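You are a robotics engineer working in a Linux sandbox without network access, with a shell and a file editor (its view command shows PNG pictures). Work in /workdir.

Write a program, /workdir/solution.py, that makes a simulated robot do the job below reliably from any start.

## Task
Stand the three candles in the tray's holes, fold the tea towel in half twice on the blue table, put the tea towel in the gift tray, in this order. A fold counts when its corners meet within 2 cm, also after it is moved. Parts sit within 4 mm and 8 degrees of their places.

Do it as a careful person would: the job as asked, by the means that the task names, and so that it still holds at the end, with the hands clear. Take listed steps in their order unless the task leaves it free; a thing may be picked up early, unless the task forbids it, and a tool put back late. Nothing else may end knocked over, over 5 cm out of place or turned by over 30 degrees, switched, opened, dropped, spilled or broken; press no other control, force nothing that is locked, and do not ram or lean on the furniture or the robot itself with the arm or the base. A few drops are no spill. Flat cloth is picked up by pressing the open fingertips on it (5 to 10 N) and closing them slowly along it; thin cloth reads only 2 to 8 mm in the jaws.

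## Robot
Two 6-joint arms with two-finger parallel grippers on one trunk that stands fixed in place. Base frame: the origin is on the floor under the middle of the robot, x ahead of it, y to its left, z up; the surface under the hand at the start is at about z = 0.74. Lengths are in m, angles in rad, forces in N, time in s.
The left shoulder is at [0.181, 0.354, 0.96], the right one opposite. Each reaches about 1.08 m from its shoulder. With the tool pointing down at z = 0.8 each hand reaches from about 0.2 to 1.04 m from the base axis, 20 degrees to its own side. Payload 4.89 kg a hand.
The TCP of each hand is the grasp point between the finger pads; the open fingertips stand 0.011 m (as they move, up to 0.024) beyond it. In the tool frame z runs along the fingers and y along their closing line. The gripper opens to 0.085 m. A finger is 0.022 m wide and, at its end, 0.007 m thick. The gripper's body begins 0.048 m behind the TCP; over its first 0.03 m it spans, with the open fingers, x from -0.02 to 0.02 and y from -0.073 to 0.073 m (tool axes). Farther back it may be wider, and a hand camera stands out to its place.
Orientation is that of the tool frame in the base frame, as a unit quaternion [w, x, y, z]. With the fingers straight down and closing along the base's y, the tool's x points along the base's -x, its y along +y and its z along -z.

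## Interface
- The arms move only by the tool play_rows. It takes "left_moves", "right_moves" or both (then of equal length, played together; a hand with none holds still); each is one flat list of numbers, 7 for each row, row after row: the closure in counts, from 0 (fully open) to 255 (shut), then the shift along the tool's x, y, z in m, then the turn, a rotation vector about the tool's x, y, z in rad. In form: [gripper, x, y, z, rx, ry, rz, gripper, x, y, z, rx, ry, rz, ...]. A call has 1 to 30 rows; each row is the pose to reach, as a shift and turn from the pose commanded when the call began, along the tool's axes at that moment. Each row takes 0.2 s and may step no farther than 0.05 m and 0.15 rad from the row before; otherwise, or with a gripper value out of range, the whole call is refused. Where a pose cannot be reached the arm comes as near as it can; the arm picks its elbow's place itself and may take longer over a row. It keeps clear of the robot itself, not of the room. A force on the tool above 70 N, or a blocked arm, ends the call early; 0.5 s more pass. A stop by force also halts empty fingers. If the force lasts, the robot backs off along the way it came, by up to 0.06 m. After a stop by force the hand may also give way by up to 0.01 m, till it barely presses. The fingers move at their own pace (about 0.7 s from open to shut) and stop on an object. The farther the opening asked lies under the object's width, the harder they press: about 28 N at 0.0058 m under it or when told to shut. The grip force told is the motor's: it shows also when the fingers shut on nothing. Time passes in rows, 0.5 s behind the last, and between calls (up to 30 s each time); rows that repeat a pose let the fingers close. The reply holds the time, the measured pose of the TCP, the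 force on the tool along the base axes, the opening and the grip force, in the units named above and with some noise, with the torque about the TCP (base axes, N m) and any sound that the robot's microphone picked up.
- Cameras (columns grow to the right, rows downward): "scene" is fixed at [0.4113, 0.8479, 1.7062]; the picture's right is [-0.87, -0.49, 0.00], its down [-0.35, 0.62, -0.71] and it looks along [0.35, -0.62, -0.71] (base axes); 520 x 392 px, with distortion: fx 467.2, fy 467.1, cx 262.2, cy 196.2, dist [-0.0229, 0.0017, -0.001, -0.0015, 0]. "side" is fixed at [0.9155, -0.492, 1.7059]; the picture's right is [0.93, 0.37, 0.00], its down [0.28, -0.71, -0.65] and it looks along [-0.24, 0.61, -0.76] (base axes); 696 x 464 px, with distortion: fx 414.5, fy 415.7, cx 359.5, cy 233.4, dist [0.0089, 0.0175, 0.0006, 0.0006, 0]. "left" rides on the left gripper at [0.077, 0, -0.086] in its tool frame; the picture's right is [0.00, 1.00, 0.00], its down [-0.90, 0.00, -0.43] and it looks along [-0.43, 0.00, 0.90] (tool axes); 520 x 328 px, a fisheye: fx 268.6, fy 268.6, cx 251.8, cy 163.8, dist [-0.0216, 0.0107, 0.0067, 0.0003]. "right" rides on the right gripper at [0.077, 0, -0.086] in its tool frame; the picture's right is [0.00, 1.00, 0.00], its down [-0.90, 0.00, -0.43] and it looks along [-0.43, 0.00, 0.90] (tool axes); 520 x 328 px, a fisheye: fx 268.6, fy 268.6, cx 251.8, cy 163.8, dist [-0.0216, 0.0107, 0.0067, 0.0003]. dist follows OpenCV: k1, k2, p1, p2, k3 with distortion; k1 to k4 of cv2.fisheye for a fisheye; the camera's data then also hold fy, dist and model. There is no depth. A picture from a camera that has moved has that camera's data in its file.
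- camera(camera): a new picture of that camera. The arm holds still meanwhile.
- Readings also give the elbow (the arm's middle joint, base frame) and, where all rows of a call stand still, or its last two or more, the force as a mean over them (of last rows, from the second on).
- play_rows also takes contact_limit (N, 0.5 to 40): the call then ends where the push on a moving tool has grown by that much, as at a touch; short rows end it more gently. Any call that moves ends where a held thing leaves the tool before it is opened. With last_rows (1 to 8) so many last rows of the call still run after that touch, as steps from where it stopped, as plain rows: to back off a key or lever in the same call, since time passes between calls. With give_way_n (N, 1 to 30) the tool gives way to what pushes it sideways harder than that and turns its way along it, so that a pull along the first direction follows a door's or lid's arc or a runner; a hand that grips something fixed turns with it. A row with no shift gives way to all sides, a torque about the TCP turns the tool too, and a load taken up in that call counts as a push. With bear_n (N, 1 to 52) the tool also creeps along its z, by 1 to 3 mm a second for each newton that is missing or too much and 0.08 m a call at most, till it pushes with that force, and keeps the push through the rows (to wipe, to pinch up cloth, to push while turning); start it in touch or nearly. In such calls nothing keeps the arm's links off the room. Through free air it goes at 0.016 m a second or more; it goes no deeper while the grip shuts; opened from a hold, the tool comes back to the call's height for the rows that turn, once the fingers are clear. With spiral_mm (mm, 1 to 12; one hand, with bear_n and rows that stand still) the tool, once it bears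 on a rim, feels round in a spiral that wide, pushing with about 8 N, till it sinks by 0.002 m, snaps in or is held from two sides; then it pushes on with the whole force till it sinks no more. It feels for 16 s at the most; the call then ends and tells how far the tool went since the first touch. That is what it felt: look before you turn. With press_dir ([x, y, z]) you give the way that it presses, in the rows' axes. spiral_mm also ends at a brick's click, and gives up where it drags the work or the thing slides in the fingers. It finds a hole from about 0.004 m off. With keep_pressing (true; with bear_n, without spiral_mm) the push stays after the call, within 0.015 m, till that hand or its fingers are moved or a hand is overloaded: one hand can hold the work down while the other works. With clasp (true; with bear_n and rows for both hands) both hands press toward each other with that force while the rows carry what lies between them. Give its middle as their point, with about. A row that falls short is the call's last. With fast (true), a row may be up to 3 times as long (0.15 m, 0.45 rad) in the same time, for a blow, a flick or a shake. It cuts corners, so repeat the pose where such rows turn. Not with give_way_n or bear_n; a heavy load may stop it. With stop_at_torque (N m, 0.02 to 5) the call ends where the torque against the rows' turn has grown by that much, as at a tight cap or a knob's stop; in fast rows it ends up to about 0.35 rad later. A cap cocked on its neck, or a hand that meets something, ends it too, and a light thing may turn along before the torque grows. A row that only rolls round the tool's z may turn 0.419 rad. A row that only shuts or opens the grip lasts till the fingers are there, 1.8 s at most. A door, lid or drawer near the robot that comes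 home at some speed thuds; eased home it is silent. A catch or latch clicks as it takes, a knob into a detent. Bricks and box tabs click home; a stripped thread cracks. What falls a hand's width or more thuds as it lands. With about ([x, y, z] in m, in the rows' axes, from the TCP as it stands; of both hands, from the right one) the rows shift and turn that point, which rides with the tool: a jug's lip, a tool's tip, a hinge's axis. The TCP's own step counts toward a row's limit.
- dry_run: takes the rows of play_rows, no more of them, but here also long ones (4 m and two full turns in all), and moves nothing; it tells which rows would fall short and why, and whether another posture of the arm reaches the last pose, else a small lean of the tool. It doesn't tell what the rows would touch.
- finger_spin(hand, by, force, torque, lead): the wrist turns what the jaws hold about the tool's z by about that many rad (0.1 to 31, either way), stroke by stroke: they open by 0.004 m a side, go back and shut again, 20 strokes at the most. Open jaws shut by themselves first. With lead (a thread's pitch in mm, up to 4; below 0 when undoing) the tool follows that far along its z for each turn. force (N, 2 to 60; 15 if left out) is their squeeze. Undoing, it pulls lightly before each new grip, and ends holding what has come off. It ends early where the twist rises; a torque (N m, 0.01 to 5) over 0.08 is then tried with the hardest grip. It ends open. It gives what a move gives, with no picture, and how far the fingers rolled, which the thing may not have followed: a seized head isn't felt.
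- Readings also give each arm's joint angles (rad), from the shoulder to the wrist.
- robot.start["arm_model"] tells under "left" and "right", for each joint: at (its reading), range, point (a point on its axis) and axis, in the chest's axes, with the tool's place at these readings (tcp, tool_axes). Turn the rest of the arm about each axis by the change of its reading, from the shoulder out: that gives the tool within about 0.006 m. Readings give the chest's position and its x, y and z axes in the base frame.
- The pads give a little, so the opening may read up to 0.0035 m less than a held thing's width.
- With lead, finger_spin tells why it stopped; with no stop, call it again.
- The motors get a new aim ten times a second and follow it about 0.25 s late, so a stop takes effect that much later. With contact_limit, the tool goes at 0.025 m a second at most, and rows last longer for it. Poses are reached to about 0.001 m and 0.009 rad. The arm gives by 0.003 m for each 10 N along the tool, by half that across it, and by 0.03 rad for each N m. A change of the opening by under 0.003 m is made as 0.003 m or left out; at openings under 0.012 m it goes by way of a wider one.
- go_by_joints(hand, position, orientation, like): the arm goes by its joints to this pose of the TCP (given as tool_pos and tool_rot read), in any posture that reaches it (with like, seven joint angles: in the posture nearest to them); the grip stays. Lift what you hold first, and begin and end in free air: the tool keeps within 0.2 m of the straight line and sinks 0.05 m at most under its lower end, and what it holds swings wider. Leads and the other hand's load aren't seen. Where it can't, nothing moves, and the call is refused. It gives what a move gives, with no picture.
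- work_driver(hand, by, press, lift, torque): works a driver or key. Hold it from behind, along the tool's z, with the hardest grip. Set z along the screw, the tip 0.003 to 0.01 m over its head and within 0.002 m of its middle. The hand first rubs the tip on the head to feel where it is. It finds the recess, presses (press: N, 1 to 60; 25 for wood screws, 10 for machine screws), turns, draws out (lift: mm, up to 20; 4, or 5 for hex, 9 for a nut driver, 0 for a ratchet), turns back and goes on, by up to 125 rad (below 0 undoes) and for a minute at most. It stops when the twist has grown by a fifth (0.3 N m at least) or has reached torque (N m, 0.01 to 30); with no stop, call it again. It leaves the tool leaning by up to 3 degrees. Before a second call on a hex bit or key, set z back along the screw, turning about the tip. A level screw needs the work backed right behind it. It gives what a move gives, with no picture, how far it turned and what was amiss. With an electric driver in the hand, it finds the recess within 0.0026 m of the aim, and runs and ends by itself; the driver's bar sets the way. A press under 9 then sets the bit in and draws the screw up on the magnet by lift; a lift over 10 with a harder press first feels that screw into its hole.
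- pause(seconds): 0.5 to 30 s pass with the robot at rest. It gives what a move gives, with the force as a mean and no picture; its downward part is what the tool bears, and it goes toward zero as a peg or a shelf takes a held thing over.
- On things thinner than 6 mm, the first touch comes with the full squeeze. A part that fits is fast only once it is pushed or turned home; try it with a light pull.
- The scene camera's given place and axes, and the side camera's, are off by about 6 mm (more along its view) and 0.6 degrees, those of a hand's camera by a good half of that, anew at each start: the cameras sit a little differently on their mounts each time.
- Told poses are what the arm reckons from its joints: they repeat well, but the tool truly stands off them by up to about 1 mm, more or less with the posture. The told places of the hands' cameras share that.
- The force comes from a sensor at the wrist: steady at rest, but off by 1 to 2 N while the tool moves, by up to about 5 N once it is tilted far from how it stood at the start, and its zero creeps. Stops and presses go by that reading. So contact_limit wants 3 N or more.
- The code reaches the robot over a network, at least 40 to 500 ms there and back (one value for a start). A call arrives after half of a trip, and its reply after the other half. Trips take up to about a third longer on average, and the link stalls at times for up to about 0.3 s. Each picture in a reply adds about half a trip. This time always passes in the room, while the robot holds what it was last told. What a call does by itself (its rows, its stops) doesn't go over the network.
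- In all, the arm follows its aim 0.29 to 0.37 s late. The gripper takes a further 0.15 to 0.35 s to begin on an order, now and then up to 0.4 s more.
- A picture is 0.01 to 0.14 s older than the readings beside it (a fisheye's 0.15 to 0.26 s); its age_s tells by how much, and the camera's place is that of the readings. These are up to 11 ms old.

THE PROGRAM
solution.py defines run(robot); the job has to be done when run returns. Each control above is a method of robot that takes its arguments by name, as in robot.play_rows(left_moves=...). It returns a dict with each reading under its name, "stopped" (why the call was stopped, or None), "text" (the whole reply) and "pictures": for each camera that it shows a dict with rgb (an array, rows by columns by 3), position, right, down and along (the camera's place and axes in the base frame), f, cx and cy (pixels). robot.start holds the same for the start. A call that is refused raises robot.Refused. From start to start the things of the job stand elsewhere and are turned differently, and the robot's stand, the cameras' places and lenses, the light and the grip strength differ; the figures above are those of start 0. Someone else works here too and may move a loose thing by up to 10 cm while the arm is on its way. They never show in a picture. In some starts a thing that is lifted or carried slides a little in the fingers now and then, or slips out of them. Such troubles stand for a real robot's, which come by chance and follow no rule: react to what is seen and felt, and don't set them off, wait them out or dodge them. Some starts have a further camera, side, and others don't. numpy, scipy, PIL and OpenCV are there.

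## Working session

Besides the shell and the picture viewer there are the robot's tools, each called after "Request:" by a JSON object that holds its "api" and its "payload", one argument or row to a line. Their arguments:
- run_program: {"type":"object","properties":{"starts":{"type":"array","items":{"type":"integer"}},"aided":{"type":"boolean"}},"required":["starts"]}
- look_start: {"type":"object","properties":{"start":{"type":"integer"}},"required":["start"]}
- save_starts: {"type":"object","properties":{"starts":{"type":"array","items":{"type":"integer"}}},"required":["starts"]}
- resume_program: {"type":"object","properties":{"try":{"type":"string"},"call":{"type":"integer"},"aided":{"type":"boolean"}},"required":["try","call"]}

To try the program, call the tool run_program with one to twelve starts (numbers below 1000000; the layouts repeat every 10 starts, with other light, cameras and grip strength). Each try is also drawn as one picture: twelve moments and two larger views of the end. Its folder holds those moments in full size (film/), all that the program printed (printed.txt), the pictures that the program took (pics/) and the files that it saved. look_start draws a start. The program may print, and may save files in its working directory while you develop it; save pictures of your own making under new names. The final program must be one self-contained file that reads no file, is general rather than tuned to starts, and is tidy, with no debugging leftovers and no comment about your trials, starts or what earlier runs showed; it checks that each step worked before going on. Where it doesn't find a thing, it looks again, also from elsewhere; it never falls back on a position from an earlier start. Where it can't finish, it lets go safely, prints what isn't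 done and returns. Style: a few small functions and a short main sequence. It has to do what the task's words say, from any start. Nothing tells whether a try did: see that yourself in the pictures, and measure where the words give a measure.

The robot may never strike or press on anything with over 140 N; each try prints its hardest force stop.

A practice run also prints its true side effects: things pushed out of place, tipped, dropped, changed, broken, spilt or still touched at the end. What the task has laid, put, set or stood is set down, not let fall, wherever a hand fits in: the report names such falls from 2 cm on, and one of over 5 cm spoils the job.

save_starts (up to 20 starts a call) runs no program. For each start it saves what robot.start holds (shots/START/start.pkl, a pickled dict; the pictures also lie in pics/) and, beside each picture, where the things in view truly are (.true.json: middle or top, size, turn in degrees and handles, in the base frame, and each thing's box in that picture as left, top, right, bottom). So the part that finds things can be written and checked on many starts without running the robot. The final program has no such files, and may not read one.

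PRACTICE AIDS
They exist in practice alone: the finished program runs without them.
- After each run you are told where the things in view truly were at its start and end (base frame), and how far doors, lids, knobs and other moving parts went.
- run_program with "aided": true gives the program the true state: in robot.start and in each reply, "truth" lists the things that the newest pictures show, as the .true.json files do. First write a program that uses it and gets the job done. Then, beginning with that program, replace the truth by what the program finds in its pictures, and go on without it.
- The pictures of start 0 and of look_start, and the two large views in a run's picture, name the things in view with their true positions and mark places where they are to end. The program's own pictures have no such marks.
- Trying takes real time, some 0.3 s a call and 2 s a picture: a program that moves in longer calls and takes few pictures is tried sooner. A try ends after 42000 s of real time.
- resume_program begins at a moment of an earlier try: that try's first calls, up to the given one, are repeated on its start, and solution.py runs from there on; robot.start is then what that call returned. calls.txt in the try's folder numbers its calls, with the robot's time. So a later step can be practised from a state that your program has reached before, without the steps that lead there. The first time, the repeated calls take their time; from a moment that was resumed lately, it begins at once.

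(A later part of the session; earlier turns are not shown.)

```bash
cd /workdir && cat src/towel.py
```

```text
FINGER = 0.0245  # the shut fingertips beyond the grasp point
CLOTH_Z = TABLE_Z + 0.001
DIAGONAL = np.hypot(TOWEL_LENGTH, TOWEL_WIDTH)
RUN_UP = 0.1  # how much farther than its length the cloth is drawn while it is laid


def tip_pose(xy, height, yaw, tilt=0.0, roll=0.0):
    """The pose that has the lowest edge of the shut fingertips this high above the cloth on the table."""
    pose = pose_at((*xy, CLOTH_Z + height + 0.011 * abs(np.sin(tilt)) + 0.008 * abs(np.sin(roll))), yaw, tilt, roll)
    pose[:3] -= FINGER * axes(pose)[:, 2]
    return pose


def fingertips(pose):
    return (pose[:3] + FINGER * axes(pose)[:, 2])[:2]


def finger_retreat(opening):
    """How much shorter the fingers are at this opening than when shut."""
    return 1.6 * opening ** 2


def reach_tip(hand, xy, height, yaw, tilt=None, roll=None):
    """The pose with the fingertips at this point. What isn't given of tilt and roll is as small as the reach allows."""
    free = np.array([tilt is None, roll is None])
    helpful = unit(free * towards(bearing(hand, xy) - yaw + 1e-9)) * np.sign(distance_to(hand, xy) - 0.5)
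    poses = (tip_pose(xy, height, yaw, *np.where(free, lean * helpful, (tilt or 0, roll or 0)))
             for lean in np.arange(0, 0.6 + min(7 * height, 0.7), 0.05))
    return within_reach(hand, max(poses, key=lambda pose: min(spare_reach(hand, pose), 0.01)))


def reach_margin(hand, xy, height=0.0):
    """Roughly how much farther out or in the fingertips could go at this height above the table."""
    distance = distance_to(hand, xy)
    return np.minimum(np.interp(height, [0, 0.1, 0.35, 0.62], [1.04, 1.09, 1.09, 1.0]) - distance, distance - 0.3)


def free_margin(scene, xy):
    """How far these points are from the tray's side of the table and from the things at the back."""
    beside = scene.tray.uv(xy)[..., 0] * np.sign(scene.tray.uv(scene.table.origin)[0]) - 0.158
    return np.minimum(beside, scene.fixtures.query(xy, distance_upper_bound=0.08)[0] - 0.03)


def edge_margin(scene, xy):
    u, v = np.moveaxis(scene.table.uv(xy), -1, 0)
    return np.minimum(scene.table.length / 2 - np.abs(u), np.minimum(v, scene.table.depth - v)) - 0.012


class Lane(Frame):
    """Where hanging cloth is laid down: it will cover v from -length to 0. holds: the u of each hand."""

    def __init__(self, origin, deep, length, holds, over_edge, score=0.0):
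        super().__init__(origin, deep)
        self.length, self.holds, self.over_edge, self.score = length, holds, over_edge, score

    def way(self, rest, sweep):
        """Place (v) and height of the fingertips. The lower edge is swept back by the table's edge or by its top."""
        start, length = -self.length - RUN_UP, self.length
        touch = (start, sweep) if self.over_edge else (0.03 - length, length - 0.035)
        return [(start, length + 0.025), touch, (-0.06, 0.03), (0, rest)]


def find_lane(scene, length, width, holds, then=(), yaw=None, ahead=None, over_edge=0.3):
    """The best lane for cloth of this size. then: (hand, u, v) that is to be well within reach afterwards;
    yaw: the line along which it needs no turning of the cloth; ahead: the direction that it is to have, roughly;
    over_edge: the merit of drawing the cloth up over the table's near edge."""
    middles, turns = table_grid(scene.table, 0.02).reshape(-1, 2), scene.table.yaw + np.radians(np.arange(0, 360, 7.5))
    middles = middles[free_margin(scene, middles) > 0]
    origin, deep = np.repeat(middles, len(turns), axis=0), np.tile(towards(turns).T, (len(middles), 1))
    left, sides, start = deep[:, ::-1] * [-1, 1], np.linspace(-width / 2, width / 2, 4), -length - RUN_UP
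    laid = np.array([origin + u * left + v * deep for u in sides for v in np.linspace(-length, 0.02, 5)])
    hung = np.array([origin + u * left + start * deep for u in sides])
    room = np.min([*free_margin(scene, laid), *edge_margin(scene, laid), *(free_margin(scene, hung) + 0.03)], axis=0)
    beyond = scene.table.uv(hung)[..., 1].max(axis=0) < -0.045
    merit = 2 * np.minimum(room, 0.03) + np.where(beyond, over_edge, -0.3 * (edge_margin(scene, hung).min(axis=0) < 0))
    merit -= 0 if yaw is None else 0.03 * np.abs(left @ towards(yaw))
    merit -= 0 if ahead is None else np.maximum(0.6 - deep @ ahead, 0)
    scores = []
    for sign in (1, -1):
        ends = [{hand: origin + sign * u * left + v * deep for hand, u in holds.items()} for v in (start, 0)]
        reach = np.min([reach_margin(hand, places[hand], height) for places, height in zip(ends, (length, 0)) for hand in holds]
                       + [reach_margin(hand, origin + sign * u * left + v * deep) - 0.08 for hand, u, v in then], axis=0)
        apart = np.min([arm_gap(places) for places in ends], axis=0) - 0.2 if len(holds) == 2 else 1
        scores.append(merit + np.minimum(reach, 0.1) + 0.5 * np.minimum(apart, 0.1)
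                      + 20 * np.minimum(np.minimum(room, reach), np.minimum(apart, 0)))
        scene.dev = getattr(scene, "dev", [])[-1:] + [(room, reach, apart + 0 * room)]  # dev
    mirrored, best = np.unravel_index(np.argmax(scores), np.shape(scores))
    lane = Lane(origin[best], deep[best], length, {hand: -u if mirrored else u for hand, u in holds.items()}, beyond[best], np.max(scores))
    lane.info = f"{np.round(scene.table.uv(origin[best]), 2)} {np.degrees(wrap(heading(deep[best]) - scene.table.yaw)):.0f} room {room[best]:.3f} reach {scene.dev[mirrored][1][best]:.3f} apart {scene.dev[mirrored][2][best]:.2f} edge {lane.over_edge}"  # dev
    return lane


def press_on(arms, poses, opening):
    """Sets the open fingertips down on the cloth under these poses."""
    go(arms, {hand: raised(pose, pose[2] + 0.025) for hand, pose in poses.items()}, opening)
    for hand, pose in poses.items():
        arms.move({hand: [raised(pose, pose[2] - 0.016)]}, contact_limit=4)


def pinch(arms, poses, opening):
    """Presses the open fingertips on the cloth under these poses and shuts them along it."""
    press_on(arms, poses, opening)
    arms.move({hand: [raised(arms.aim[hand], arms.aim[hand][2] - 0.0015)] for hand in poses})
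    rise = max(finger_retreat(opening) - 0.006, 0)
    arms.play({hand: [(raised(arms.aim[hand], arms.aim[hand][2] + share * rise), (1 - share) * opening)
                      for share in (1 / 3, 2 / 3, 1)] for hand in poses})
    arms.log(f"pinched {opening}", *poses)  # dev


def lift(arms, places, height, yaws, tilt=None):
    """Raises the held cloth till it hangs, and takes each hand over its place."""
    ways = {}
    for hand, there in places.items():
        start = arms.aim[hand]
        here = fingertips(start)
        ways[hand] = [within_reach(hand, raised(start, start[2] + 0.03))] + [
            reach_tip(hand, here + share * (there - here), rise * height, start[3] + share * (yaws[hand] - start[3]), tilt)
            for share, rise in ((0.1, 0.5), (0.4, 1), (0.7, 1), (1, 1))]
    arms.move(ways, cloth=True)
    arms.log("lifted", *places)  # dev


def hand_gap(arms):
    return fingertips(arms.pose("left")) - fingertips(arms.pose("right"))


def stretch(arms, most):
    """Moves the hands apart till the cloth between them is taut. Returns their distance then, or None."""
    shift = np.r_[unit(hand_gap(arms)) * (most - np.linalg.norm(hand_gap(arms))) / 2, 0, 0, 0, 0]
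    ends = {hand: [within_reach(hand, arms.aim[hand] + SIDE[hand] * shift)] for hand in HANDS}
    taut = arms.move(ends, cloth=True, contact_limit=3)
    arms.log(f"taut {np.linalg.norm(hand_gap(arms)):.3f} {bool(taut)}", *HANDS)  # dev
    return np.linalg.norm(hand_gap(arms)) if taut else None


def lay(arms, lane, way, yaws, tilt=None, speed=0.2):
    """Lays the hanging cloth down, drawing it along so that its lower edge trails."""
    arms.move({hand: [reach_tip(hand, lane.at(u, v), height, yaws[hand], tilt) for v, height in way]
               for hand, u in lane.holds.items()}, speed, cloth=True)
    arms.log("laid", *lane.holds)  # dev


def release(arms, strokes, opening=0.04):
    """Opens the fingers and draws each hand off by its stroke, which lays the pinched fold flat."""
    arms.grip(dict.fromkeys(strokes, opening))
    arms.move({hand: [within_reach(hand, arms.aim[hand] + np.r_[stroke, rise, 0, 0, 0]) for rise in (0.002, 0.06)]
               for hand, stroke in strokes.items()}, speed=0.12)


def see_towel(arms, scene, attempt=0):
    """The cloth as both hands see it from above the free part of the table."""
    middle = scene.table.at(0.15, 0.2)
    return Cloth(scene, survey(arms, middle, (scene.table.yaw + heading(middle)) / 2, attempt, 0.56))


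def see_closer(arms, scene, cloth, places):
    """The same cloth, with each hand's place seen from near by."""
    targets = {hand: at_height(xy, TABLE_Z) for hand, xy in places.items()}
    return Cloth(scene, cloth.views + look_at(arms, targets, 0.36, slant=0.15, offset=0.2))


CORNER_INSET, CORNER_OPENING = 0.04, 0.06


def grip_point(corner):
    return corner.place + CORNER_INSET * corner.inward


def pinchable(scene, hand, corner):
    xy = grip_point(corner)
    return reach_margin(hand, xy) > -0.015 and edge_margin(scene, xy) > 0.015 and free_margin(scene, xy) > -0.02


def corner_grip(hand, corner):
    """The pose that pinches this corner along its middle line, the cloth on the side of the other hand."""
    xy = grip_point(corner)
    turn = np.clip(wrap(heading(corner.inward) + SIDE[hand] * np.pi / 2 - bearing(hand, xy)), -2.6, 2.6)
    for share in (1, 0.75, 0.5, 0.25, 0):
        askew = wrap(turn, np.pi) * (1 - share)
        pose = reach_tip(hand, xy, 0, bearing(hand, xy) + np.clip(turn - askew, -2.6, 2.6), roll=0)
        if np.linalg.norm(fingertips(pose) - xy) < 0.001:
            return pose
    return reach_tip(hand, xy, 0, bearing(hand, xy), roll=0)


def share_out(scene, pairs):
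    """The first of these pairs of handles that the two hands can pinch together, by hands; or None."""
    for pair in pairs:
        for grips in (dict(zip(HANDS, pair)), dict(zip(HANDS, pair[::-1]))):
            if (all(pinchable(scene, hand, corner) for hand, corner in grips.items())
                    and arm_gap({hand: grip_point(corner) for hand, corner in grips.items()}) > 0.2):
                return grips
    return None


def far_pairs(handles):
    """Pairs of handles that lie far apart, the likeliest to be corners first."""
    def length(pair):
        return np.linalg.norm(pair[0].place - pair[1].place)

    pairs = [pair for pair in itertools.combinations(handles, 2) if length(pair) > 0.38]
    return sorted(pairs, key=lambda pair: -pair[0].likeness - pair[1].likeness - 3 * min(length(pair), 0.52))


def single_grip(scene, cloth):
    """The likeliest corner that a hand can pinch, or else any place on the cloth's outline; by hand."""
    inner = [blunt_corner(place, unit(cloth.points.mean(axis=0) - place + 1e-9), 0) for place in cloth.rim[::20]]
    choices = [(hand, handle) for handle in cloth.handles() + inner for hand in HANDS if pinchable(scene, hand, handle)]
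    handy = max(HANDS, key=lambda hand: trail_lane(scene, hand).score)
    return dict(sorted(choices, key=lambda choice: choice[1].likeness + 0.5 * (choice[0] == handy))[-1:])


def trail_lane(scene, hand):
    return find_lane(scene, DIAGONAL - 0.04, 0.16, {hand: 0}, [(OTHER[hand], 0, -0.55)],
                     ahead=np.array([0, SIDE[hand]]), over_edge=-0.3)


def trail(arms, scene, hand):
    """Lays the cloth that hangs from one hand out in a line. Returns where its held end is."""
    lane = trail_lane(scene, hand)
    arms.log(f"trail {hand} {lane.info}")  # dev
    yaws = {hand: near_bearing(hand, lane.origin, lane.yaw - SIDE[hand] * np.pi / 2)}
    lift(arms, {hand: lane.at(0, -lane.length - RUN_UP)}, lane.length + 0.025, yaws)
    lay(arms, lane, lane.way(0.002, lane.length / 2), yaws)
    release(arms, {hand: 0.035 * lane.deep})
    return [lane.origin]


def spread_lane(scene, length, gap):
    """The lane for cloth that hangs this far down from two points this far apart."""
    return find_lane(scene, length, gap + 0.09, {hand: SIDE[hand] * (gap - 0.008) / 2 for hand in HANDS},
                     [(hand, SIDE[hand] * min(gap, 0.45) / 2, -length) for hand in HANDS])


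def side_yaws(lane):
    return dict.fromkeys(HANDS, heading(-across(lane.left * np.sign(lane.holds["left"]))))


def spread(arms, scene, length):
    """Stretches the cloth between the hands and lays it down. Returns where its held ends are."""
    lane, slack = spread_lane(scene, length, 0.42), np.linalg.norm(hand_gap(arms)) - 0.015
    lift(arms, {hand: lane.at(np.sign(u) * slack / 2, -0.22) for hand, u in lane.holds.items()}, 0.38, side_yaws(lane))
    if gap := stretch(arms, DIAGONAL - 0.03):
        lane = spread_lane(scene, length, gap)
    arms.log(f"spread {lane.info}")  # dev
    way = [(0.05 - length, length + 0.07), *lane.way(0.002, length / 2)]
    lay(arms, lane, way, side_yaws(lane))
    release(arms, {hand: 0.035 * unit(lane.deep + np.sign(u) * lane.left) for hand, u in lane.holds.items()})
    return [lane.at(u, 0) for u in lane.holds.values()]


def open_out(arms, scene, cloth, last):
    """One step towards a flat towel: by a long edge, else by the ends of a trail, else by one corner.
    last: where the points lie that were held in the step before; returns those of this step."""
    def held_last(corner):
        return any(np.linalg.norm(corner.place - place) < 0.1 for place in last)

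    edges = [pair for pair in cloth.long_edges() if cloth.share > 0.45 and not all(map(held_last, pair))]
    by_edge = share_out(scene, edges)
    grips = by_edge or (len(last) == 1 and share_out(scene, far_pairs(cloth.handles()))) or single_grip(scene, cloth)
    if not grips:
        return []
    arms.log(f"chosen {'E' if by_edge else ''}" + " ".join(f"{h[0]}{np.linalg.norm(cloth.true[:, :2] - k.place, axis=1).argmin()}:{k.likeness:.2f}/{1000 * np.linalg.norm(cloth.true[:, :2] - k.place, axis=1).min():.0f}" for h, k in grips.items()))  # dev
    pinch(arms, {hand: corner_grip(hand, corner) for hand, corner in grips.items()}, CORNER_OPENING)
    return spread(arms, scene, 0.33 if by_edge else 0.3) if len(grips) == 2 else trail(arms, scene, *grips)


def depth_at(cloth, edge, u):
    """How far the cloth reaches from its straight edge at this place."""
    return 0.02 + cloth.extent(edge.at(u, 0.02), edge.deep)


def end_at(cloth, edge, sign, v):
    """The point of the towel's short edge on this side that is this far from its straight long edge."""
    return edge.at(sign * (0.15 + cloth.extent(edge.at(sign * 0.15, v), sign * edge.left)), v)


def flat_edge(cloth):
    """The straight long edge of the towel if more than the half next to it lies flat, with its stripes in view."""
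    edge = cloth.long_edge()
    if edge is None or depth_at(cloth, edge, 0) < 0.235:
        return None
    insets = np.arange(0.004, 0.058, 0.002)
    for sign, v in itertools.product((1, -1), (0.06, 0.12, 0.16, 0.19)):
        end = end_at(cloth, edge, sign, v)
        red = cloth.at(cloth.red, end - sign * np.outer(insets, edge.left))
        cloth.dev = getattr(cloth, "dev", []) + [(round(1000 * abs(edge.uv(end)[0])), round(float(red.sum()), 1), round(1000 * red @ insets / (red.sum() + 1e-9)))]  # dev
        if (abs(sign * edge.uv(end)[0] - TOWEL_LENGTH / 2) > 0.035 or red.sum() < 4
                or abs(red @ insets / red.sum() - np.mean(STRIPES) - 0.002) > 0.008):
            return None
    return edge


def crease_grip(hand, xy, crease):
    """The pose that pinches up a fold along this direction."""
    return reach_tip(hand, xy, 0, near_bearing(hand, xy, heading(crease), np.pi), roll=0)


def turned(yaw, crease):
    """The yaw nearest to this one that has the held fold along the direction crease."""
    return yaw + wrap(heading(crease) - yaw, np.pi)


def fold_lengthwise(arms, scene, cloth, edge):
    """Lifts the flat towel by the middles of its short edges and lays it down doubled. Returns the lane, or None."""
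    signs = max((dict(zip(HANDS, order)) for order in ((1, -1), (-1, 1))),
                key=lambda signs: arm_gap({hand: edge.at(sign * 0.23, 0.18) for hand, sign in signs.items()}))
    cloth = see_closer(arms, scene, cloth, {hand: edge.at(sign * 0.22, 0.1) for hand, sign in signs.items()})
    edge = cloth.long_edge()
    if edge is None:
        return None
    corners = {hand: edge.at(sign * TOWEL_LENGTH / 2, 0) for hand, sign in signs.items()}
    ends = {hand: corner + TOWEL_WIDTH / 2 * unit(end_at(cloth, edge, signs[hand], TOWEL_WIDTH / 2) - corner)
            for hand, corner in corners.items()}
    crease = unit(ends["left"] - ends["right"])
    poses = {hand: crease_grip(hand, ends[hand] - SIDE[hand] * 0.016 * crease, crease) for hand in HANDS}
    arms.log(f"ends {[np.round(1000 * edge.uv(e)) for e in ends.values()]} true {np.round(1000 * edge.uv(cloth_truth(arms))).astype(int).tolist()} off {[np.round(1000 * edge.uv(fingertips(e))) for e in poses.values()]}")  # dev
    if any(abs(edge.deep @ (fingertips(poses[hand]) - ends[hand])) > 0.003 for hand in HANDS):
        return None
    pinch(arms, poses, 0.055)
    side_look(arms, "pinch1", edge)  # dev
    length, slack = TOWEL_WIDTH / 2 - 0.022, np.linalg.norm(hand_gap(arms)) - 0.006
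    lane = find_lane(scene, length, TOWEL_LENGTH, {hand: SIDE[hand] * slack / 2 for hand in HANDS}, [("right", 0, 0)], edge.yaw)
    arms.log(f"fold1 {lane.info}")  # dev
    yaws = {hand: turned(pose[3], lane.left) for hand, pose in poses.items()}
    lift(arms, {hand: lane.at(u, 0.03 - length) for hand, u in lane.holds.items()}, length + 0.06, yaws)
    gap = stretch(arms, TOWEL_LENGTH + 0.01) or slack
    side_look(arms, "hung1", lane)  # dev
    lane.holds = {hand: np.sign(u) * (gap - 0.005) / 2 for hand, u in lane.holds.items()}
    lay(arms, lane, lane.way(0.003, length / 2), yaws)
    side_look(arms, "laid1", lane)  # dev
    release(arms, dict.fromkeys(HANDS, 0.005 * lane.deep))
    return lane
```

```bash
cd /workdir && cat exp.py
```

```text
def cloth_truth(arms):
    return np.array(arms.thing("tea towel")[0]["own_corners"])


def report(arms, tag, frame=None):
    if not arms.thing("tea towel"):
        return None
    t = arms.thing("tea towel")[0]
    c = np.array(t["own_corners"])
    apart = np.linalg.norm(c[:, None] - c, axis=-1)
    if frame is not None:
        c[:, :2] = frame.uv(c); c[:, 2] -= CLOTH_Z
    arms.log(f"== {tag}: {np.round(c * 1000).astype(int).tolist()} open {t['lies_open']} top {t['top_z']} pairs {np.sort(np.round(1000 * apart[np.triu_indices(4, 1)]).astype(int)).tolist()}")
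    return np.array(t["own_corners"])


def see(arms, scene, tag, frame=None):
    arms.tag = tag
    cloth = see_towel(arms, scene)
    if not arms.thing("tea towel"):
        side_look(arms, "x")
    cloth.true = report(arms, tag, frame)
    return cloth


def side_look(arms, tag, frame=None):
    arms.truth = arms.robot.camera(camera="scene").get("truth") or arms.truth
    arms.calls += 1
    report(arms, tag, frame)


def strip_edge(cloth, crease_side):
    """A frame at the middle of the open edge of the once folded towel, v towards its crease."""
    middle, along, _, _ = bounding_box(cloth.points)
    box = Frame(middle, across(along) * np.sign(across(along) @ crease_side))
    left, right = (box.at(u, -cloth.extent(box.at(u, 0), -box.deep)) for u in (0.2, -0.2))
    edge = Frame((left + right) / 2, across(right - left))
    left, right = (cloth.extent(edge.at(0, 0.05), sign * edge.left) for sign in (1, -1))
    return Frame(edge.at((left - right) / 2, 0), edge.deep)


def clasp(arms, hand, pose, opening, hover):
    """Shuts the fingers just above the cloth, on a fold that stands there."""
    def at(width):
        return raised(pose, pose[2] + hover - finger_retreat(width))

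    arms.grip({hand: opening})
    arms.move({hand: [raised(pose, arms.aim[hand][2]), at(opening)]}, speed=0.15)
    widths = np.linspace(opening, 0, 7)
    arms.play({hand: [(at(a), b) for a, b in zip(widths, widths[1:])] + [(at(0), 0.0)] * 2})
    arms.log(f"clasped {opening}", hand)


def scoop(arms, hand, nose, inward, opening=0.06, depth=0.045):
    pose = crease_grip(hand, nose + (depth - opening / 2) * inward, across(inward))
    press_on(arms, {hand: tip_pose(fingertips(pose), 0, pose[3], pose[4], 0.06 * np.sign(across(towards(pose[3])) @ inward))}, opening)
    widths, start = np.linspace(opening, 0, 9), arms.aim[hand]
    shifts = np.r_[0, 0, (opening - widths[1:]) / 2]
    arms.play({hand: [(start + np.r_[s * inward, 0, 0, 0, 0], w) for s, w in zip(shifts, np.r_[widths[1:], 0, 0])]}, bear_n=7)
    arms.log(f"scooped {np.linalg.norm(fingertips(pose) - nose - (depth - opening / 2) * inward):.3f}" + arms.text()[:100], hand)


PACKET_HANG = 0.214


def fold_across(arms, scene, edge, width, sweep, shift):
    hand = "right"
    pose = crease_grip(hand, edge.at(0, width - 0.02), edge.deep)
    pinch(arms, {hand: pose}, 0.075)
    arms.move({hand: [within_reach(hand, raised(pose, pose[2] + rise)) for rise in (0.035, 0.012)]}, speed=0.1, cloth=True)
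    arms.grip({hand: 0.04})
    arms.move({hand: [within_reach(hand, raised(pose, pose[2] + 0.05))]})
    side_look(arms, "ridge", edge)
    arms.tag = "ridge"; arms.look(hand)
    pose = reach_tip(hand, edge.at(0, width / 2 - shift), 0, pose[3], roll=0)
    clasp(arms, hand, pose, 0.07, 0.005)
    side_look(arms, "clasp", edge)
    lane = find_lane(scene, PACKET_HANG, 0.19, {hand: 0}, [(hand, 0, 0)], over_edge=1)
    arms.log(f"fold2 {lane.info}")
    yaws = {hand: turned(pose[3] + 0.5, lane.left)}
    way = lane.way(0.007, sweep)
    lift(arms, {hand: lane.at(0, way[0][0])}, PACKET_HANG + 0.05, yaws, pose[4])
    side_look(arms, "hung2", lane)
    lay(arms, lane, way[:2], yaws, pose[4], 0.15)
    side_look(arms, "low2", lane)
    lay(arms, lane, way[2:], yaws, pose[4], 0.15)
    side_look(arms, "laid2", lane)
    release(arms, {hand: 0.004 * lane.deep})
    return lane


def lay_in_tray(arms, scene, yaw, tilt, sweep):
    tray = Lane(scene.tray.at(0, -0.095), scene.tray.deep, PACKET_HANG, {"right": 0}, True)
    front = min(-0.3, (-0.055 - scene.table.uv(tray.origin)[1]) / (tray.deep @ scene.table.deep))
    yaws = {"right": yaw}
    lift(arms, {"right": tray.at(0, front)}, PACKET_HANG + 0.09, yaws, tilt)
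    side_look(arms, "hung3", tray)
    lay(arms, tray, [(front, sweep)], yaws, tilt, 0.15)
    side_look(arms, "low3", tray)
    lay(arms, tray, [(-0.19, sweep), (-0.04, 0.04), (0, 0.012)], yaws, tilt, 0.15)
    side_look(arms, "laid3", tray)
    pose = arms.aim["right"]
    release(arms, {"right": 0.004 * tray.deep}, 0.03)
    arms.tag = "tray"
    look_at(arms, {"right": at_height(scene.tray.at(0, -0.17), TABLE_Z)}, 0.42, scene.tray.yaw, 0.1, 0.2)
    report(arms, f"tray {sweep}", tray)
    return pose


def stow(arms, scene, cloth, lane, sweeps):
    middle, along, length, width = bounding_box(cloth.points)
    box = Frame(middle, along * np.sign(along @ lane.deep))
    arms.log(f"packet {length:.3f} {width:.3f} lengths {[round(1000 * (cloth.extent(box.at(u, 0), box.deep) + cloth.extent(box.at(u, 0), -box.deep))) for u in (-0.06, 0, 0.06)]} widths {[round(1000 * (cloth.extent(box.at(0, v), box.left) + cloth.extent(box.at(0, v), -box.left))) for v in (-0.09, 0, 0.09)]}")
    report(arms, "box", box)
    scoop(arms, "right", box.at(0, cloth.extent(middle, box.deep)), -box.deep)
    side_look(arms, "scooped", box)
    pose = arms.aim["right"]
    yaw = pose[3] + wrap(scene.tray.yaw - box.yaw)
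    pose = lay_in_tray(arms, scene, yaw, pose[4], sweeps[0])
    go(arms, {"right": raised(pose, pose[2] + 0.06)}, 0.05)
    clasp(arms, "right", pose, 0.05, 0.0)
    side_look(arms, "again", scene.tray)
    arms.move({"right": [reach_tip("right", scene.tray.at(0, v), h, yaw, pose[4]) for v, h in ((-0.1, 0.05), (-0.16, 0.16), (-0.22, 0.3))]}, 0.15, cloth=True)
    lay_in_tray(arms, scene, yaw, pose[4], sweeps[1])


def run(robot):
    arms = Arms(robot)
    rng = np.random.default_rng(int(abs(robot.start["pictures"]["scene"]["position"][0]) * 1e4))
    scene = find_scene(arms)
    back = scene.clutter[scene.table.uv(scene.clutter)[:, 1] > 0.53]
    done = place_candles(arms, scene)
    arms.log(f"CANDLES {done}")
    scene.fixtures = spatial.KDTree(np.vstack([back, (9, 9)]))
    pickle.dump(dict(table=vars(scene.table), tray=vars(scene.tray), back=back), open("scene.pkl", "wb"))
    last = []
    for n in range(12):
        cloth = see(arms, scene, f"s{n}")
        edge = flat_edge(cloth)
        arms.log(f"share {cloth.share:.2f} corners {[round(float(k.likeness), 2) for k in cloth.corners]} {'FLAT' if edge else ''}")
        if edge:
            arms.tag = "flat"
            if lane := fold_lengthwise(arms, scene, cloth, edge):
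                cloth, last = see(arms, scene, "fold1", lane), []
                edge = strip_edge(cloth, lane.deep)
                arms.tag = "strip"
                sign = np.sign(edge.left @ lane.left * lane.holds["left"])
                true = cloth.true
                cloth = see_closer(arms, scene, cloth, {hand: edge.at(sign * SIDE[hand] * 0.17, 0.08) for hand in HANDS})
                cloth.true = true
                edge = strip_edge(cloth, lane.deep)
                report(arms, "strip", edge)
                depths = [round(1000 * depth_at(cloth, edge, u)) for u in (-0.21, -0.15, 0, 0.15, 0.21)]
                arms.log(f"STRIP depths {depths} length {2 * cloth.extent(edge.at(0, 0.05), edge.left):.3f} corners {[round(float(k.likeness), 2) for k in cloth.corners]}")
                if max(depths) < 200:
                    break
        if arms.readings["clock"] > 470:
            return
        last = open_out(arms, scene, cloth, last)
    pickle.dump(vars(edge), open("edge.pkl", "wb"))
    sweep, shift, sweeps = rng.choice([0.03, 0.08]), rng.choice([0, 0.012]), rng.permutation([0.06, 0.11])
    arms.log(f"!VARIANT {sweep} {shift} {sweeps}")
    lane = fold_across(arms, scene, edge, depth_at(cloth, edge, 0), sweep, shift)
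    arms.tag = "holes"
    sight_holes(arms, scene)
    cloth = see(arms, scene, "fold2", lane)
    arms.tag = "packet"
    cloth = see_closer(arms, scene, cloth, {"right": cloth.points.mean(axis=0)})
    stow(arms, scene, cloth, lane, sweeps)
```

```bash
cd /workdir && cat src/view.py src/scene.py src/towelsee.py
```

```text
class View:
    """A picture with its camera's geometry."""

    def __init__(self, picture, shift=(0, 0, 0)):
        self.rgb = np.asarray(picture["rgb"], np.float32)
        self.lens = picture
        self.axes = np.array([picture["right"], picture["down"], picture["along"]], float)
        self.position = np.array(picture["position"], float) + shift
        self.clear = np.ones(self.rgb.shape[:2], np.float32)

    def hide_fingers(self, place, tool, width):
        """Marks the pixels that the hand's own fingers cover, and those outside the lens's circle."""
        pad, tip = width / 2, 0.026 - 1.8 * width ** 2
        finger = np.array([[x * half, y, z] for x in (-1, 1) for half, y, z in (
            (0.013, pad - 0.002, tip), (0.013, pad + 0.01, tip), (0.02, pad + 0.04, tip - 0.035),
            (0.02, pad - 0.002, -0.045), (0.02, pad + 0.06, -0.06))])
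        for side in (1, -1):
            outline = cv2.convexHull(np.int32(self.pixels(place + finger * [1, side, 1] @ tool.T)))
            cv2.fillConvexPoly(self.clear, outline, 0)
        rows, columns = np.indices(self.clear.shape)
        self.clear[(np.hypot(columns - self.lens["cx"], rows - self.lens["cy"]) > 1.05 * self.lens["f"])
                   | (rows > 0.9 * len(rows))] = 0

    def pixels(self, points):
        """Where points of the base frame appear: (column, row)."""
        lens = self.lens
        x, y, z = np.moveaxis((np.asarray(points, float) - self.position) @ self.axes.T, -1, 0)
        off_axis = np.hypot(x, y) + 1e-12
        angle = np.arctan2(off_axis, z)
        k = list(lens.get("dist", [0] * 5))
        if lens.get("model") == "fisheye":
            offset = angle * np.polyval([k[3], k[2], k[1], k[0], 1], angle ** 2)
        else:
            offset = np.tan(np.minimum(angle, 1.2))
            offset = offset * np.polyval([k[4], k[1], k[0], 1], offset ** 2)
        return np.stack([lens["cx"] - 0.5 + lens["f"] * offset * x / off_axis,
                         lens["cy"] - 0.5 + lens.get("fy", lens["f"]) * offset * y / off_axis], -1)

    def sample(self, image, points, outside=0):
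        """The image's values at the places where these points appear."""
        spots = self.pixels(points).astype(np.float32)
        values = cv2.remap(image, spots.reshape(-1, spots.shape[-2], 2), None, cv2.INTER_LINEAR,
                           borderValue=(outside,) * 4)
        return values.reshape(spots.shape[:-1] + image.shape[2:])

    def excess(self, more, less):
        """By what share one colour channel exceeds another, at each pixel."""
        a, b = self.rgb[..., "rgb".index(more)], self.rgb[..., "rgb".index(less)]
        return (a - b) / (a + b + 8)

    def blue(self):
        """From 0 to 1: how much each pixel looks like the table top."""
        return np.clip(np.minimum(self.excess("b", "r") / 0.14, self.excess("g", "r") / 0.08), 0, 1)

    def pink(self):
        """From 0 to 1: how much each pixel looks like the tray's insert or the towel's stripes."""
        return np.clip(np.minimum(self.excess("r", "g") / 0.3, self.excess("b", "g") / 0.08 + 0.3), 0, 1)

    def amber(self):
        """From 0 to 1: how much each pixel looks like the candles' glass."""
        return np.clip(np.minimum((self.excess("r", "g") - 0.15) / 0.06, (self.excess("g", "b") - 0.01) / 0.08), 0, 1)


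def at_height(xy, z):
    xy = np.asarray(xy, float)
    return np.concatenate([xy, np.full(xy.shape[:-1] + (1,), z)], -1)


def best_shift(score, dimensions, span, steps=9):
    """The shift within +-span with the highest score (which takes many shifts at once), and that score."""
    grid = np.stack(np.meshgrid(*[np.linspace(-1, 1, steps)] * dimensions), -1).reshape(-1, dimensions)
    shift = np.zeros(dimensions)
    while span > 0.0002:
        scores = score(shift + span * grid)
        shift, span = shift + span * grid[scores.argmax()], span * 2.5 / (steps - 1)
    return shift, scores.max()


def mount_error(view, place, tool, width):
    """How far the hand's camera sits from its told place (tool axes), from the outline of the open fingers."""
    def outline(grow):
        side, tip, pad = 0.011 + grow, 0.011 + grow, width / 2 - grow
        corners = np.array([[-side, pad, -0.012], [-side, pad, tip], [side, pad, tip],
                            [side, pad + 0.007 + 2 * grow, tip], [side, pad + 0.007 + 2 * grow, 0.002]])
        finger = np.vstack([np.linspace(a, b, 14)[2:-2] for a, b in zip(corners, corners[1:])])
        return place + np.vstack([finger, finger * [1, -1, 1]]) @ tool.T

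    shade = np.log(cv2.GaussianBlur(view.rgb[..., 2], (0, 0), 0.8) + 40)

    def contrast(shifts):
        moved = (shifts @ tool.T)[:, None]
        step = view.sample(shade, outline(0.0006) - moved) - view.sample(shade, outline(-0.0006) - moved)
        return np.tanh(step / 0.4).mean(axis=1)

    return best_shift(contrast, 3, 0.01, 21)


def circle(radius, count=48):
    return radius * towards(np.linspace(0, 2 * np.pi, count, endpoint=False)).T


def fit_disc(view, around, guess, radius, z, span=0.012):
    """The middle of a level disc that shows as a gap in the image `around`, and how clear its rim is."""
    def contrast(shifts):
        middles = (guess + shifts)[:, None]
        outer, inner = (view.sample(around, at_height(middles + circle(radius + d), z)) for d in (0.002, -0.002))
        return (outer - inner).mean(axis=1)

    shift, clarity = best_shift(contrast, 2, span, 13)
    return guess + shift, clarity


CANDLE_RADIUS, CANDLE_HEIGHT = 0.022, 0.071
TRAY_FLOOR, INSERT_TOP, TRAY_RIM = TABLE_Z + 0.005, TABLE_Z + 0.025, TABLE_Z + 0.04
HOLE_RADIUS, HOLE_PITCH = 0.023, 0.074


class Frame:
    """Plane coordinates: v runs along `deep`, and u to the left of it."""

    def __init__(self, origin, deep):
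        self.origin, self.deep, self.left = np.array(origin, float), unit(deep), across(unit(deep))
        self.yaw = heading(deep)

    def at(self, u, v):
        return self.origin + np.multiply.outer(u, self.left) + np.multiply.outer(v, self.deep)

    def uv(self, xy):
        return (np.asarray(xy)[..., :2] - self.origin) @ np.array([self.left, self.deep]).T

    def grid(self, u_range, v_range, step):
        return self.at(*np.meshgrid(np.arange(*u_range, step), np.arange(*v_range, step)))


def disc(radius):
    """A round kernel with this radius in pixels."""
    size = 2 * int(round(radius)) + 1
    return cv2.getStructuringElement(cv2.MORPH_ELLIPSE, (size, size))


def opened(mask, radius):
    return cv2.morphologyEx(mask.astype(np.uint8), cv2.MORPH_OPEN, disc(radius)) > 0


def closed(mask, radius):
    return cv2.morphologyEx(mask.astype(np.uint8), cv2.MORPH_CLOSE, disc(radius)) > 0


def largest(mask):
    labels, count = ndimage.label(mask)
    return labels == 1 + np.bincount(labels.ravel(), minlength=2)[1:].argmax()


def bounding_box(points):
    """Middle, direction of the long side, length and width of the smallest rectangle round these points."""
    corners = cv2.boxPoints(cv2.minAreaRect(np.float32(points))).astype(float)
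    short, long = sorted((corners[1] - corners[0], corners[2] - corners[1]), key=np.linalg.norm)
    return corners.mean(axis=0), unit(long + 1e-9), np.linalg.norm(long), np.linalg.norm(short)


def table_points(views):
    """The places in the table's plane that show the blue top."""
    grid = Frame((0, 0), (1, 0)).grid((-1.6, 1.6), (-0.6, 1.6), 0.005)
    blue = np.max([view.sample(view.blue(), at_height(grid, TABLE_Z)) for view in views], axis=0)
    return grid[largest(opened(blue > 0.5, 3))]


def find_table(views):
    """A frame at the middle of the table's near edge, or None."""
    points = table_points(views)
    if len(points) < 8000:
        return None
    middle, lengthwise, length, depth = bounding_box(points)
    deep = across(lengthwise) * np.sign(across(lengthwise) @ middle)
    table = Frame(middle - deep * depth / 2, deep)
    table.length, table.depth = length, depth
    return table


def table_grid(table, step, margin=0.0):
    return table.grid((-table.length / 2 + margin, table.length / 2 - margin), (margin, table.depth - margin), step)


def find_tray(view, table):
    """A frame at the middle hole of the insert, with the open part of the tray towards -v; or None."""
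    grid = table_grid(table, 0.002)
    pink = opened(view.sample(view.pink(), at_height(grid, INSERT_TOP)) > 0.6, 2)
    insert = largest(closed(pink, 8)) & pink
    if insert.sum() < 1200:
        return None
    middle, row, length, width = bounding_box(grid[insert])
    if not (0.2 < length < 0.26 and 0.055 < width < 0.13):
        return None
    sides = [Frame(middle, sign * across(row)) for sign in (1, -1)]
    wood = view.excess("g", "b")
    return max(sides, key=lambda tray: view.sample(wood, at_height(tray.grid((-0.08, 0.08), (-0.12, -0.07), 0.01),
                                                                   TRAY_FLOOR)).mean())


def in_tray(tray, xy, margin=0.0):
    u, v = np.moveaxis(tray.uv(xy), -1, 0)
    return (np.abs(u) < 0.118 + margin) & (v < 0.046 + margin) & (v > -0.334 - margin)


def tray_in_place(view, tray):
    """Whether the insert's front edge shows where it was, from end to end."""
    def pinkness(v, outside):
        return view.sample(view.pink(), at_height(tray.at(np.linspace(-0.102, 0.102, 30), v), INSERT_TOP), outside)

    view.dev = np.sort(pinkness(-0.031, 1))[1], np.sort(pinkness(-0.06, 0))[-2]  # dev
    return np.sum(pinkness(-0.031, 1) < 0.4) < 2 and np.sum(pinkness(-0.06, 0) > 0.6) < 2


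def lid_surround(view):
    """An image that is low on the candles' gold lids and high on the table."""
    return -np.clip(view.excess("r", "b"), -0.15, 0.15) / 0.3


def is_lid(view, middle, z):
    """Whether an even gold disc shows here."""
    lid = at_height(middle + np.vstack([circle(0.006), circle(0.012), circle(0.017)]), z)
    red, yellow = (view.sample(view.excess(*pair), lid) for pair in ("rg", "gb"))
    return np.mean((np.abs(red - 0.055) < 0.07) & (yellow > 0) & (yellow < 0.42)) > 0.85 and np.mean(yellow > 0.07) > 0.3


def find_candles(view, table, tray):
    """The candles that stand on the table, clearest first."""
    step, top = 0.002, TABLE_Z + CANDLE_HEIGHT
    grid = table.grid((-table.length / 2, table.length / 2), (-0.02, table.depth - 0.12), step)
    surround, blue = lid_surround(view), view.blue()
    radii = np.hypot(*np.mgrid[-14:15, -14:15]) * step
    inner, outer = (np.abs(radii - CANDLE_RADIUS - d) < 0.0015 for d in (-0.003, 0.003))
    rim = cv2.filter2D(view.sample(surround, at_height(grid, top)), -1, outer / outer.sum() - inner / inner.sum())
    peaks = (rim == ndimage.maximum_filter(rim, 31)) & (rim > 0.3) & ~in_tray(tray, grid, 0.01)
    candles = []
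    for spot in grid[peaks][np.argsort(-rim[peaks])]:
        middle, _ = fit_disc(view, surround, spot, CANDLE_RADIUS - 0.001, top, 0.004)
        beside = view.sample(blue, at_height(middle + circle(0.031), top)) > 0.5
        if is_lid(view, middle, top) and (beside & np.roll(beside, len(beside) // 2)).mean() > 0.06:
            candles.append(middle)
    return candles


def find_fallen(view, table, tray):
    """The likeliest candle that lies on its side: how like one it is, its middle and the way to its foot; or None."""
    grid = table_grid(table, 0.003, 0.012)
    amber, blue = view.amber() * view.clear, view.blue()
    glass = opened(view.sample(amber, at_height(grid, TABLE_Z + 1.6 * CANDLE_RADIUS)) > 0.5, 1)
    pale = np.clip(1 - np.abs(view.excess("r", "b")) / 0.2, 0, 1) * (1 - blue) * view.clear
    labels, count = ndimage.label(glass)
    fits = []
    for index in np.argsort(-np.bincount(labels.ravel())[1:])[:4] + 1:
        spot = grid[labels == index].mean(axis=0)
        z = (TRAY_FLOOR if in_tray(tray, spot) else TABLE_Z) + CANDLE_RADIUS

        def likeness(shifts):
            """shifts: x, y and a hundredth of the foot's direction."""
            foot = towards(100 * shifts[:, 2] + turn).T[:, None]
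            middle = (spot + shifts[:, :2])[:, None] + offset * foot

            def band(image, lengthwise, sideways, lift):
                a, b = (np.ravel(values)[:, None] for values in np.meshgrid(lengthwise, sideways))
                points = at_height(middle + a * foot + b * foot[..., ::-1] * [-1, 1], z + lift)
                return view.sample(image, points).mean(axis=1)

            top, whole = ([-0.012, -0.004, 0.004, 0.012], 0.018), np.linspace(-0.028, 0.028, 6)
            return (band(amber, [0.019, 0.025, 0.031], *top) + band(pale, [-0.008, 0, 0.008], *top)
                    + 0.5 * (band(amber, [-0.021], *top) - band(amber, [-0.032], *top))
                    + band(blue, whole, [-0.026, 0.026], 0) - band(blue, whole, [-0.018, 0.018], 0)
                    + 0.5 * (band(blue, [-0.04, 0.04], *top) - band(blue, [-0.032, 0.032], *top)))

        offset = -0.025
        for turn in np.arange(0, 2 * np.pi, 0.6):
            shift, score = best_shift(likeness, 3, 0.008, 7)
            foot = towards(100 * shift[2] + turn)
            fits.append((score, spot + shift[:2] + offset * foot, foot))
    return max(fits, key=lambda fit: fit[0], default=None)


def held_lid_height(view, pose):
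    """How high the lid of the candle between the fingers is, from where its far rim shows."""
    heights = pose[2] + np.arange(-0.02, 0.03, 0.001)
    rim = pose[:2] + CANDLE_RADIUS * towards(pose[3])
    gold = view.sample(view.excess("g", "b"), np.column_stack([np.tile(rim, (len(heights), 1)), heights]))
    return heights[np.cumsum(np.sign(gold - 0.09)).argmax()]


TOWEL_LENGTH, TOWEL_WIDTH = 0.494, 0.354
STRIPES = (0.021, 0.038)  # from the short edges


class Corner:
    """A corner of the towel, with the directions in which its long and its short edge leave it."""

    def __init__(self, place, long, short, likeness=0.0):
        self.place, self.long, self.short, self.likeness = place, long, short, likeness
        self.inward = unit(long + short)


def blunt_corner(place, inward, likeness):
    return Corner(place, unit(inward + across(inward)), unit(inward - across(inward)), likeness)


def colour_map(view, points):
    """How much warmer and how much redder than the bare table these points look."""
    colours = np.array([view.sample(view.excess(*pair), points) for pair in ("rb", "rg")])
    bare = colours[0] < -0.08
    return colours - (np.median(colours[:, bare], axis=1)[:, None, None] if bare.any() else 0)


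class Cloth:
    """The towel as it shows from above, put together from the nearest of the views at each place."""

    STEP = 0.002

    def __init__(self, scene, views):
        self.table, self.views, self.grid = scene.table, views, table_grid(scene.table, self.STEP, 0.012)
        points = at_height(self.grid, TABLE_Z + 0.003)
        nearness = np.array([view.sample(view.clear, points) / np.sum((points - view.position) ** 2, axis=-1)
                             for view in views])
        best = nearness.argmax(axis=0)
        self.rgb = np.choose(best[..., None], [view.sample(view.rgb, points) for view in views])  # dev
        warmth, red = np.choose(best, [colour_map(view, points) for view in views])
        covered = (nearness.max(axis=0) > 0.5) & (np.maximum(warmth / 0.225, red / 0.2) > 0.55)
        covered &= ~in_tray(scene.tray, self.grid, 0.025)
        covered[covered] = scene.fixtures.query(self.grid[covered], distance_upper_bound=0.02)[0] > 0.01
        inside = ndimage.binary_fill_holes(largest(opened(covered, 1)))
        warmth, red = (image - np.median(image[inside | ~inside.any()]) for image in (warmth, red))
        self.mask, self.red = np.float32(inside), np.float32(np.clip(red / 0.14, 0, 1))
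        self.printed = self.mask * ((warmth > 0.12) | (red > 0.09))
        self.points, self.rim = self.grid[inside], self.grid[inside & ~ndimage.binary_erosion(inside)]
        self.share = len(self.points) * self.STEP ** 2 / (TOWEL_LENGTH * TOWEL_WIDTH)
        self.corners = self.find_corners() if len(self.points) else []

    def at(self, image, xy):
        """The values of one of this map's images at these places."""
        u, v = np.moveaxis(self.table.uv(xy) - self.table.uv(self.grid[0, 0]), -1, 0) / self.STEP
        return ndimage.map_coordinates(image, [v, u], order=1)

    def extent(self, start, direction):
        """How far the cloth goes on from start in this direction."""
        lines = Frame(start, direction).grid((-0.015, 0.016), (0.0005, 0.5), 0.001)
        return 0.001 * np.median(self.at(self.mask, lines).sum(axis=0))

    def corner_likeness(self, places, long, short):
        """From 0 to 1: how well the outline and the stripes fit corners that lie flat."""
        def mean(image, a, b):
            a, b = (np.ravel(values)[:, None, None] for values in np.meshgrid(a, b))
            return self.at(image, places + a * long + b * short).mean(axis=0)

        along, stripes = np.linspace(0.005, 0.055, 6), np.array(STRIPES)
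        edges = [mean(self.mask, *inner) - mean(self.mask, *outer)
                 for inner, outer in (((0.004, along), (-0.004, along)), ((along, 0.004), (along, -0.004)))]
        gaps = np.array([0.01, stripes.mean(), 0.049])
        striped = np.max([mean(self.red, stripes + off, along) - mean(self.red, gaps + off, along)
                          for off in (-0.002, 0, 0.002)], axis=0)
        return (edges[0] + edges[1] + 2 * striped) / 4

    def find_corners(self):
        """The corners that lie flat and free, clearest first."""
        tips = self.rim[self.at(cv2.blur(self.mask, (15, 15)), self.rim) < 0.42]
        inward = heading((self.at(self.mask, tips[:, None] + circle(0.025)) @ circle(1)).T)
        found = []
        for turn, side in itertools.product(np.radians(np.arange(-15, 16, 5)), (np.pi / 4, -np.pi / 4)):
            long, short = towards(inward + turn - side).T, towards(inward + turn + side).T
            places = tips - 0.001 * (long + short)
            found += [Corner(*fit) for fit in zip(places, long, short, self.corner_likeness(places, long, short)) if fit[3] > 0.7]
        corners = []
        for corner in sorted(found, key=lambda corner: -corner.likeness):
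            if all(np.linalg.norm(corner.place - other.place) > 0.03 for other in corners):
                corners.append(corner)
        return corners

    def handles(self):
        """The corners; then the places where the outline juts out: the sharper and more striped, the likelier."""
        kernel = np.float32(disc(0.04 / self.STEP))
        cover = self.at(cv2.filter2D(self.mask, -1, kernel / kernel.sum()), self.rim)
        stripes = self.grid[self.mask * cv2.morphologyEx(self.red, cv2.MORPH_TOPHAT, disc(3)) > 0.4]
        handles = list(self.corners)
        for share, place in sorted(zip(cover, self.rim), key=lambda entry: entry[0]):
            if share < 0.44 and all(np.linalg.norm(place - handle.place) > 0.045 for handle in handles):
                inward = unit(self.points[np.linalg.norm(self.points - place, axis=1) < 0.05].mean(axis=0) - place + 1e-9)
                striped = min(np.sum(np.linalg.norm(stripes - place, axis=1) < 0.05) / 40, 1)
                handles.append(blunt_corner(place, inward, 0.35 * min((0.5 - share) / 0.25, 1) + 0.25 * striped))
        return handles

    def overlaid(self, corner):
        """Higher where another layer lies across this corner's long edge: its print shows in the edge's plain margin."""
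        def cost(slant):
            def mean(image, insets, length):
                a, b = (values[..., None] for values in np.meshgrid(np.arange(0.05, length, 0.004), insets))
                return self.at(image, corner.place + a * corner.long + (b + slant * a) * corner.short).mean()

            outline = mean(self.mask, 0.004, 0.11) - mean(self.mask, -0.004, 0.11)
            return mean(self.printed, np.arange(0.004, 0.03, 0.004), 0.36) + 0.3 * (1 - outline)

        return min(map(cost, np.arange(-0.14, 0.15, 0.02)))

    def long_edges(self):
        """Pairs of handles at the ends of a long edge, those that lie most freely first."""
        handles, pairs = self.handles(), []
        for corner in self.corners:
            end = corner.place + (TOWEL_LENGTH - 0.025) * corner.long
            other = min(handles, key=lambda handle: np.linalg.norm(handle.place - end))
            if np.linalg.norm(other.place - end) < 0.11:
                pairs.append((corner, other))
        return sorted(pairs, key=lambda pair: self.overlaid(pair[0]) - 0.1 * pair[1].likeness)

    def long_edge(self):
        """A frame at the middle of a long edge that lies straight between two corners, v into the cloth; or None."""
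        for first, second in itertools.combinations(self.corners, 2):
            span = second.place - first.place
            if (abs(np.linalg.norm(span) - TOWEL_LENGTH) < 0.02 and first.short @ second.short > 0.9
                    and min(first.long @ unit(span), -second.long @ unit(span)) > 0.95):
                return Frame(first.place + span / 2, across(span) * np.sign(across(span) @ first.short))
        return None
```

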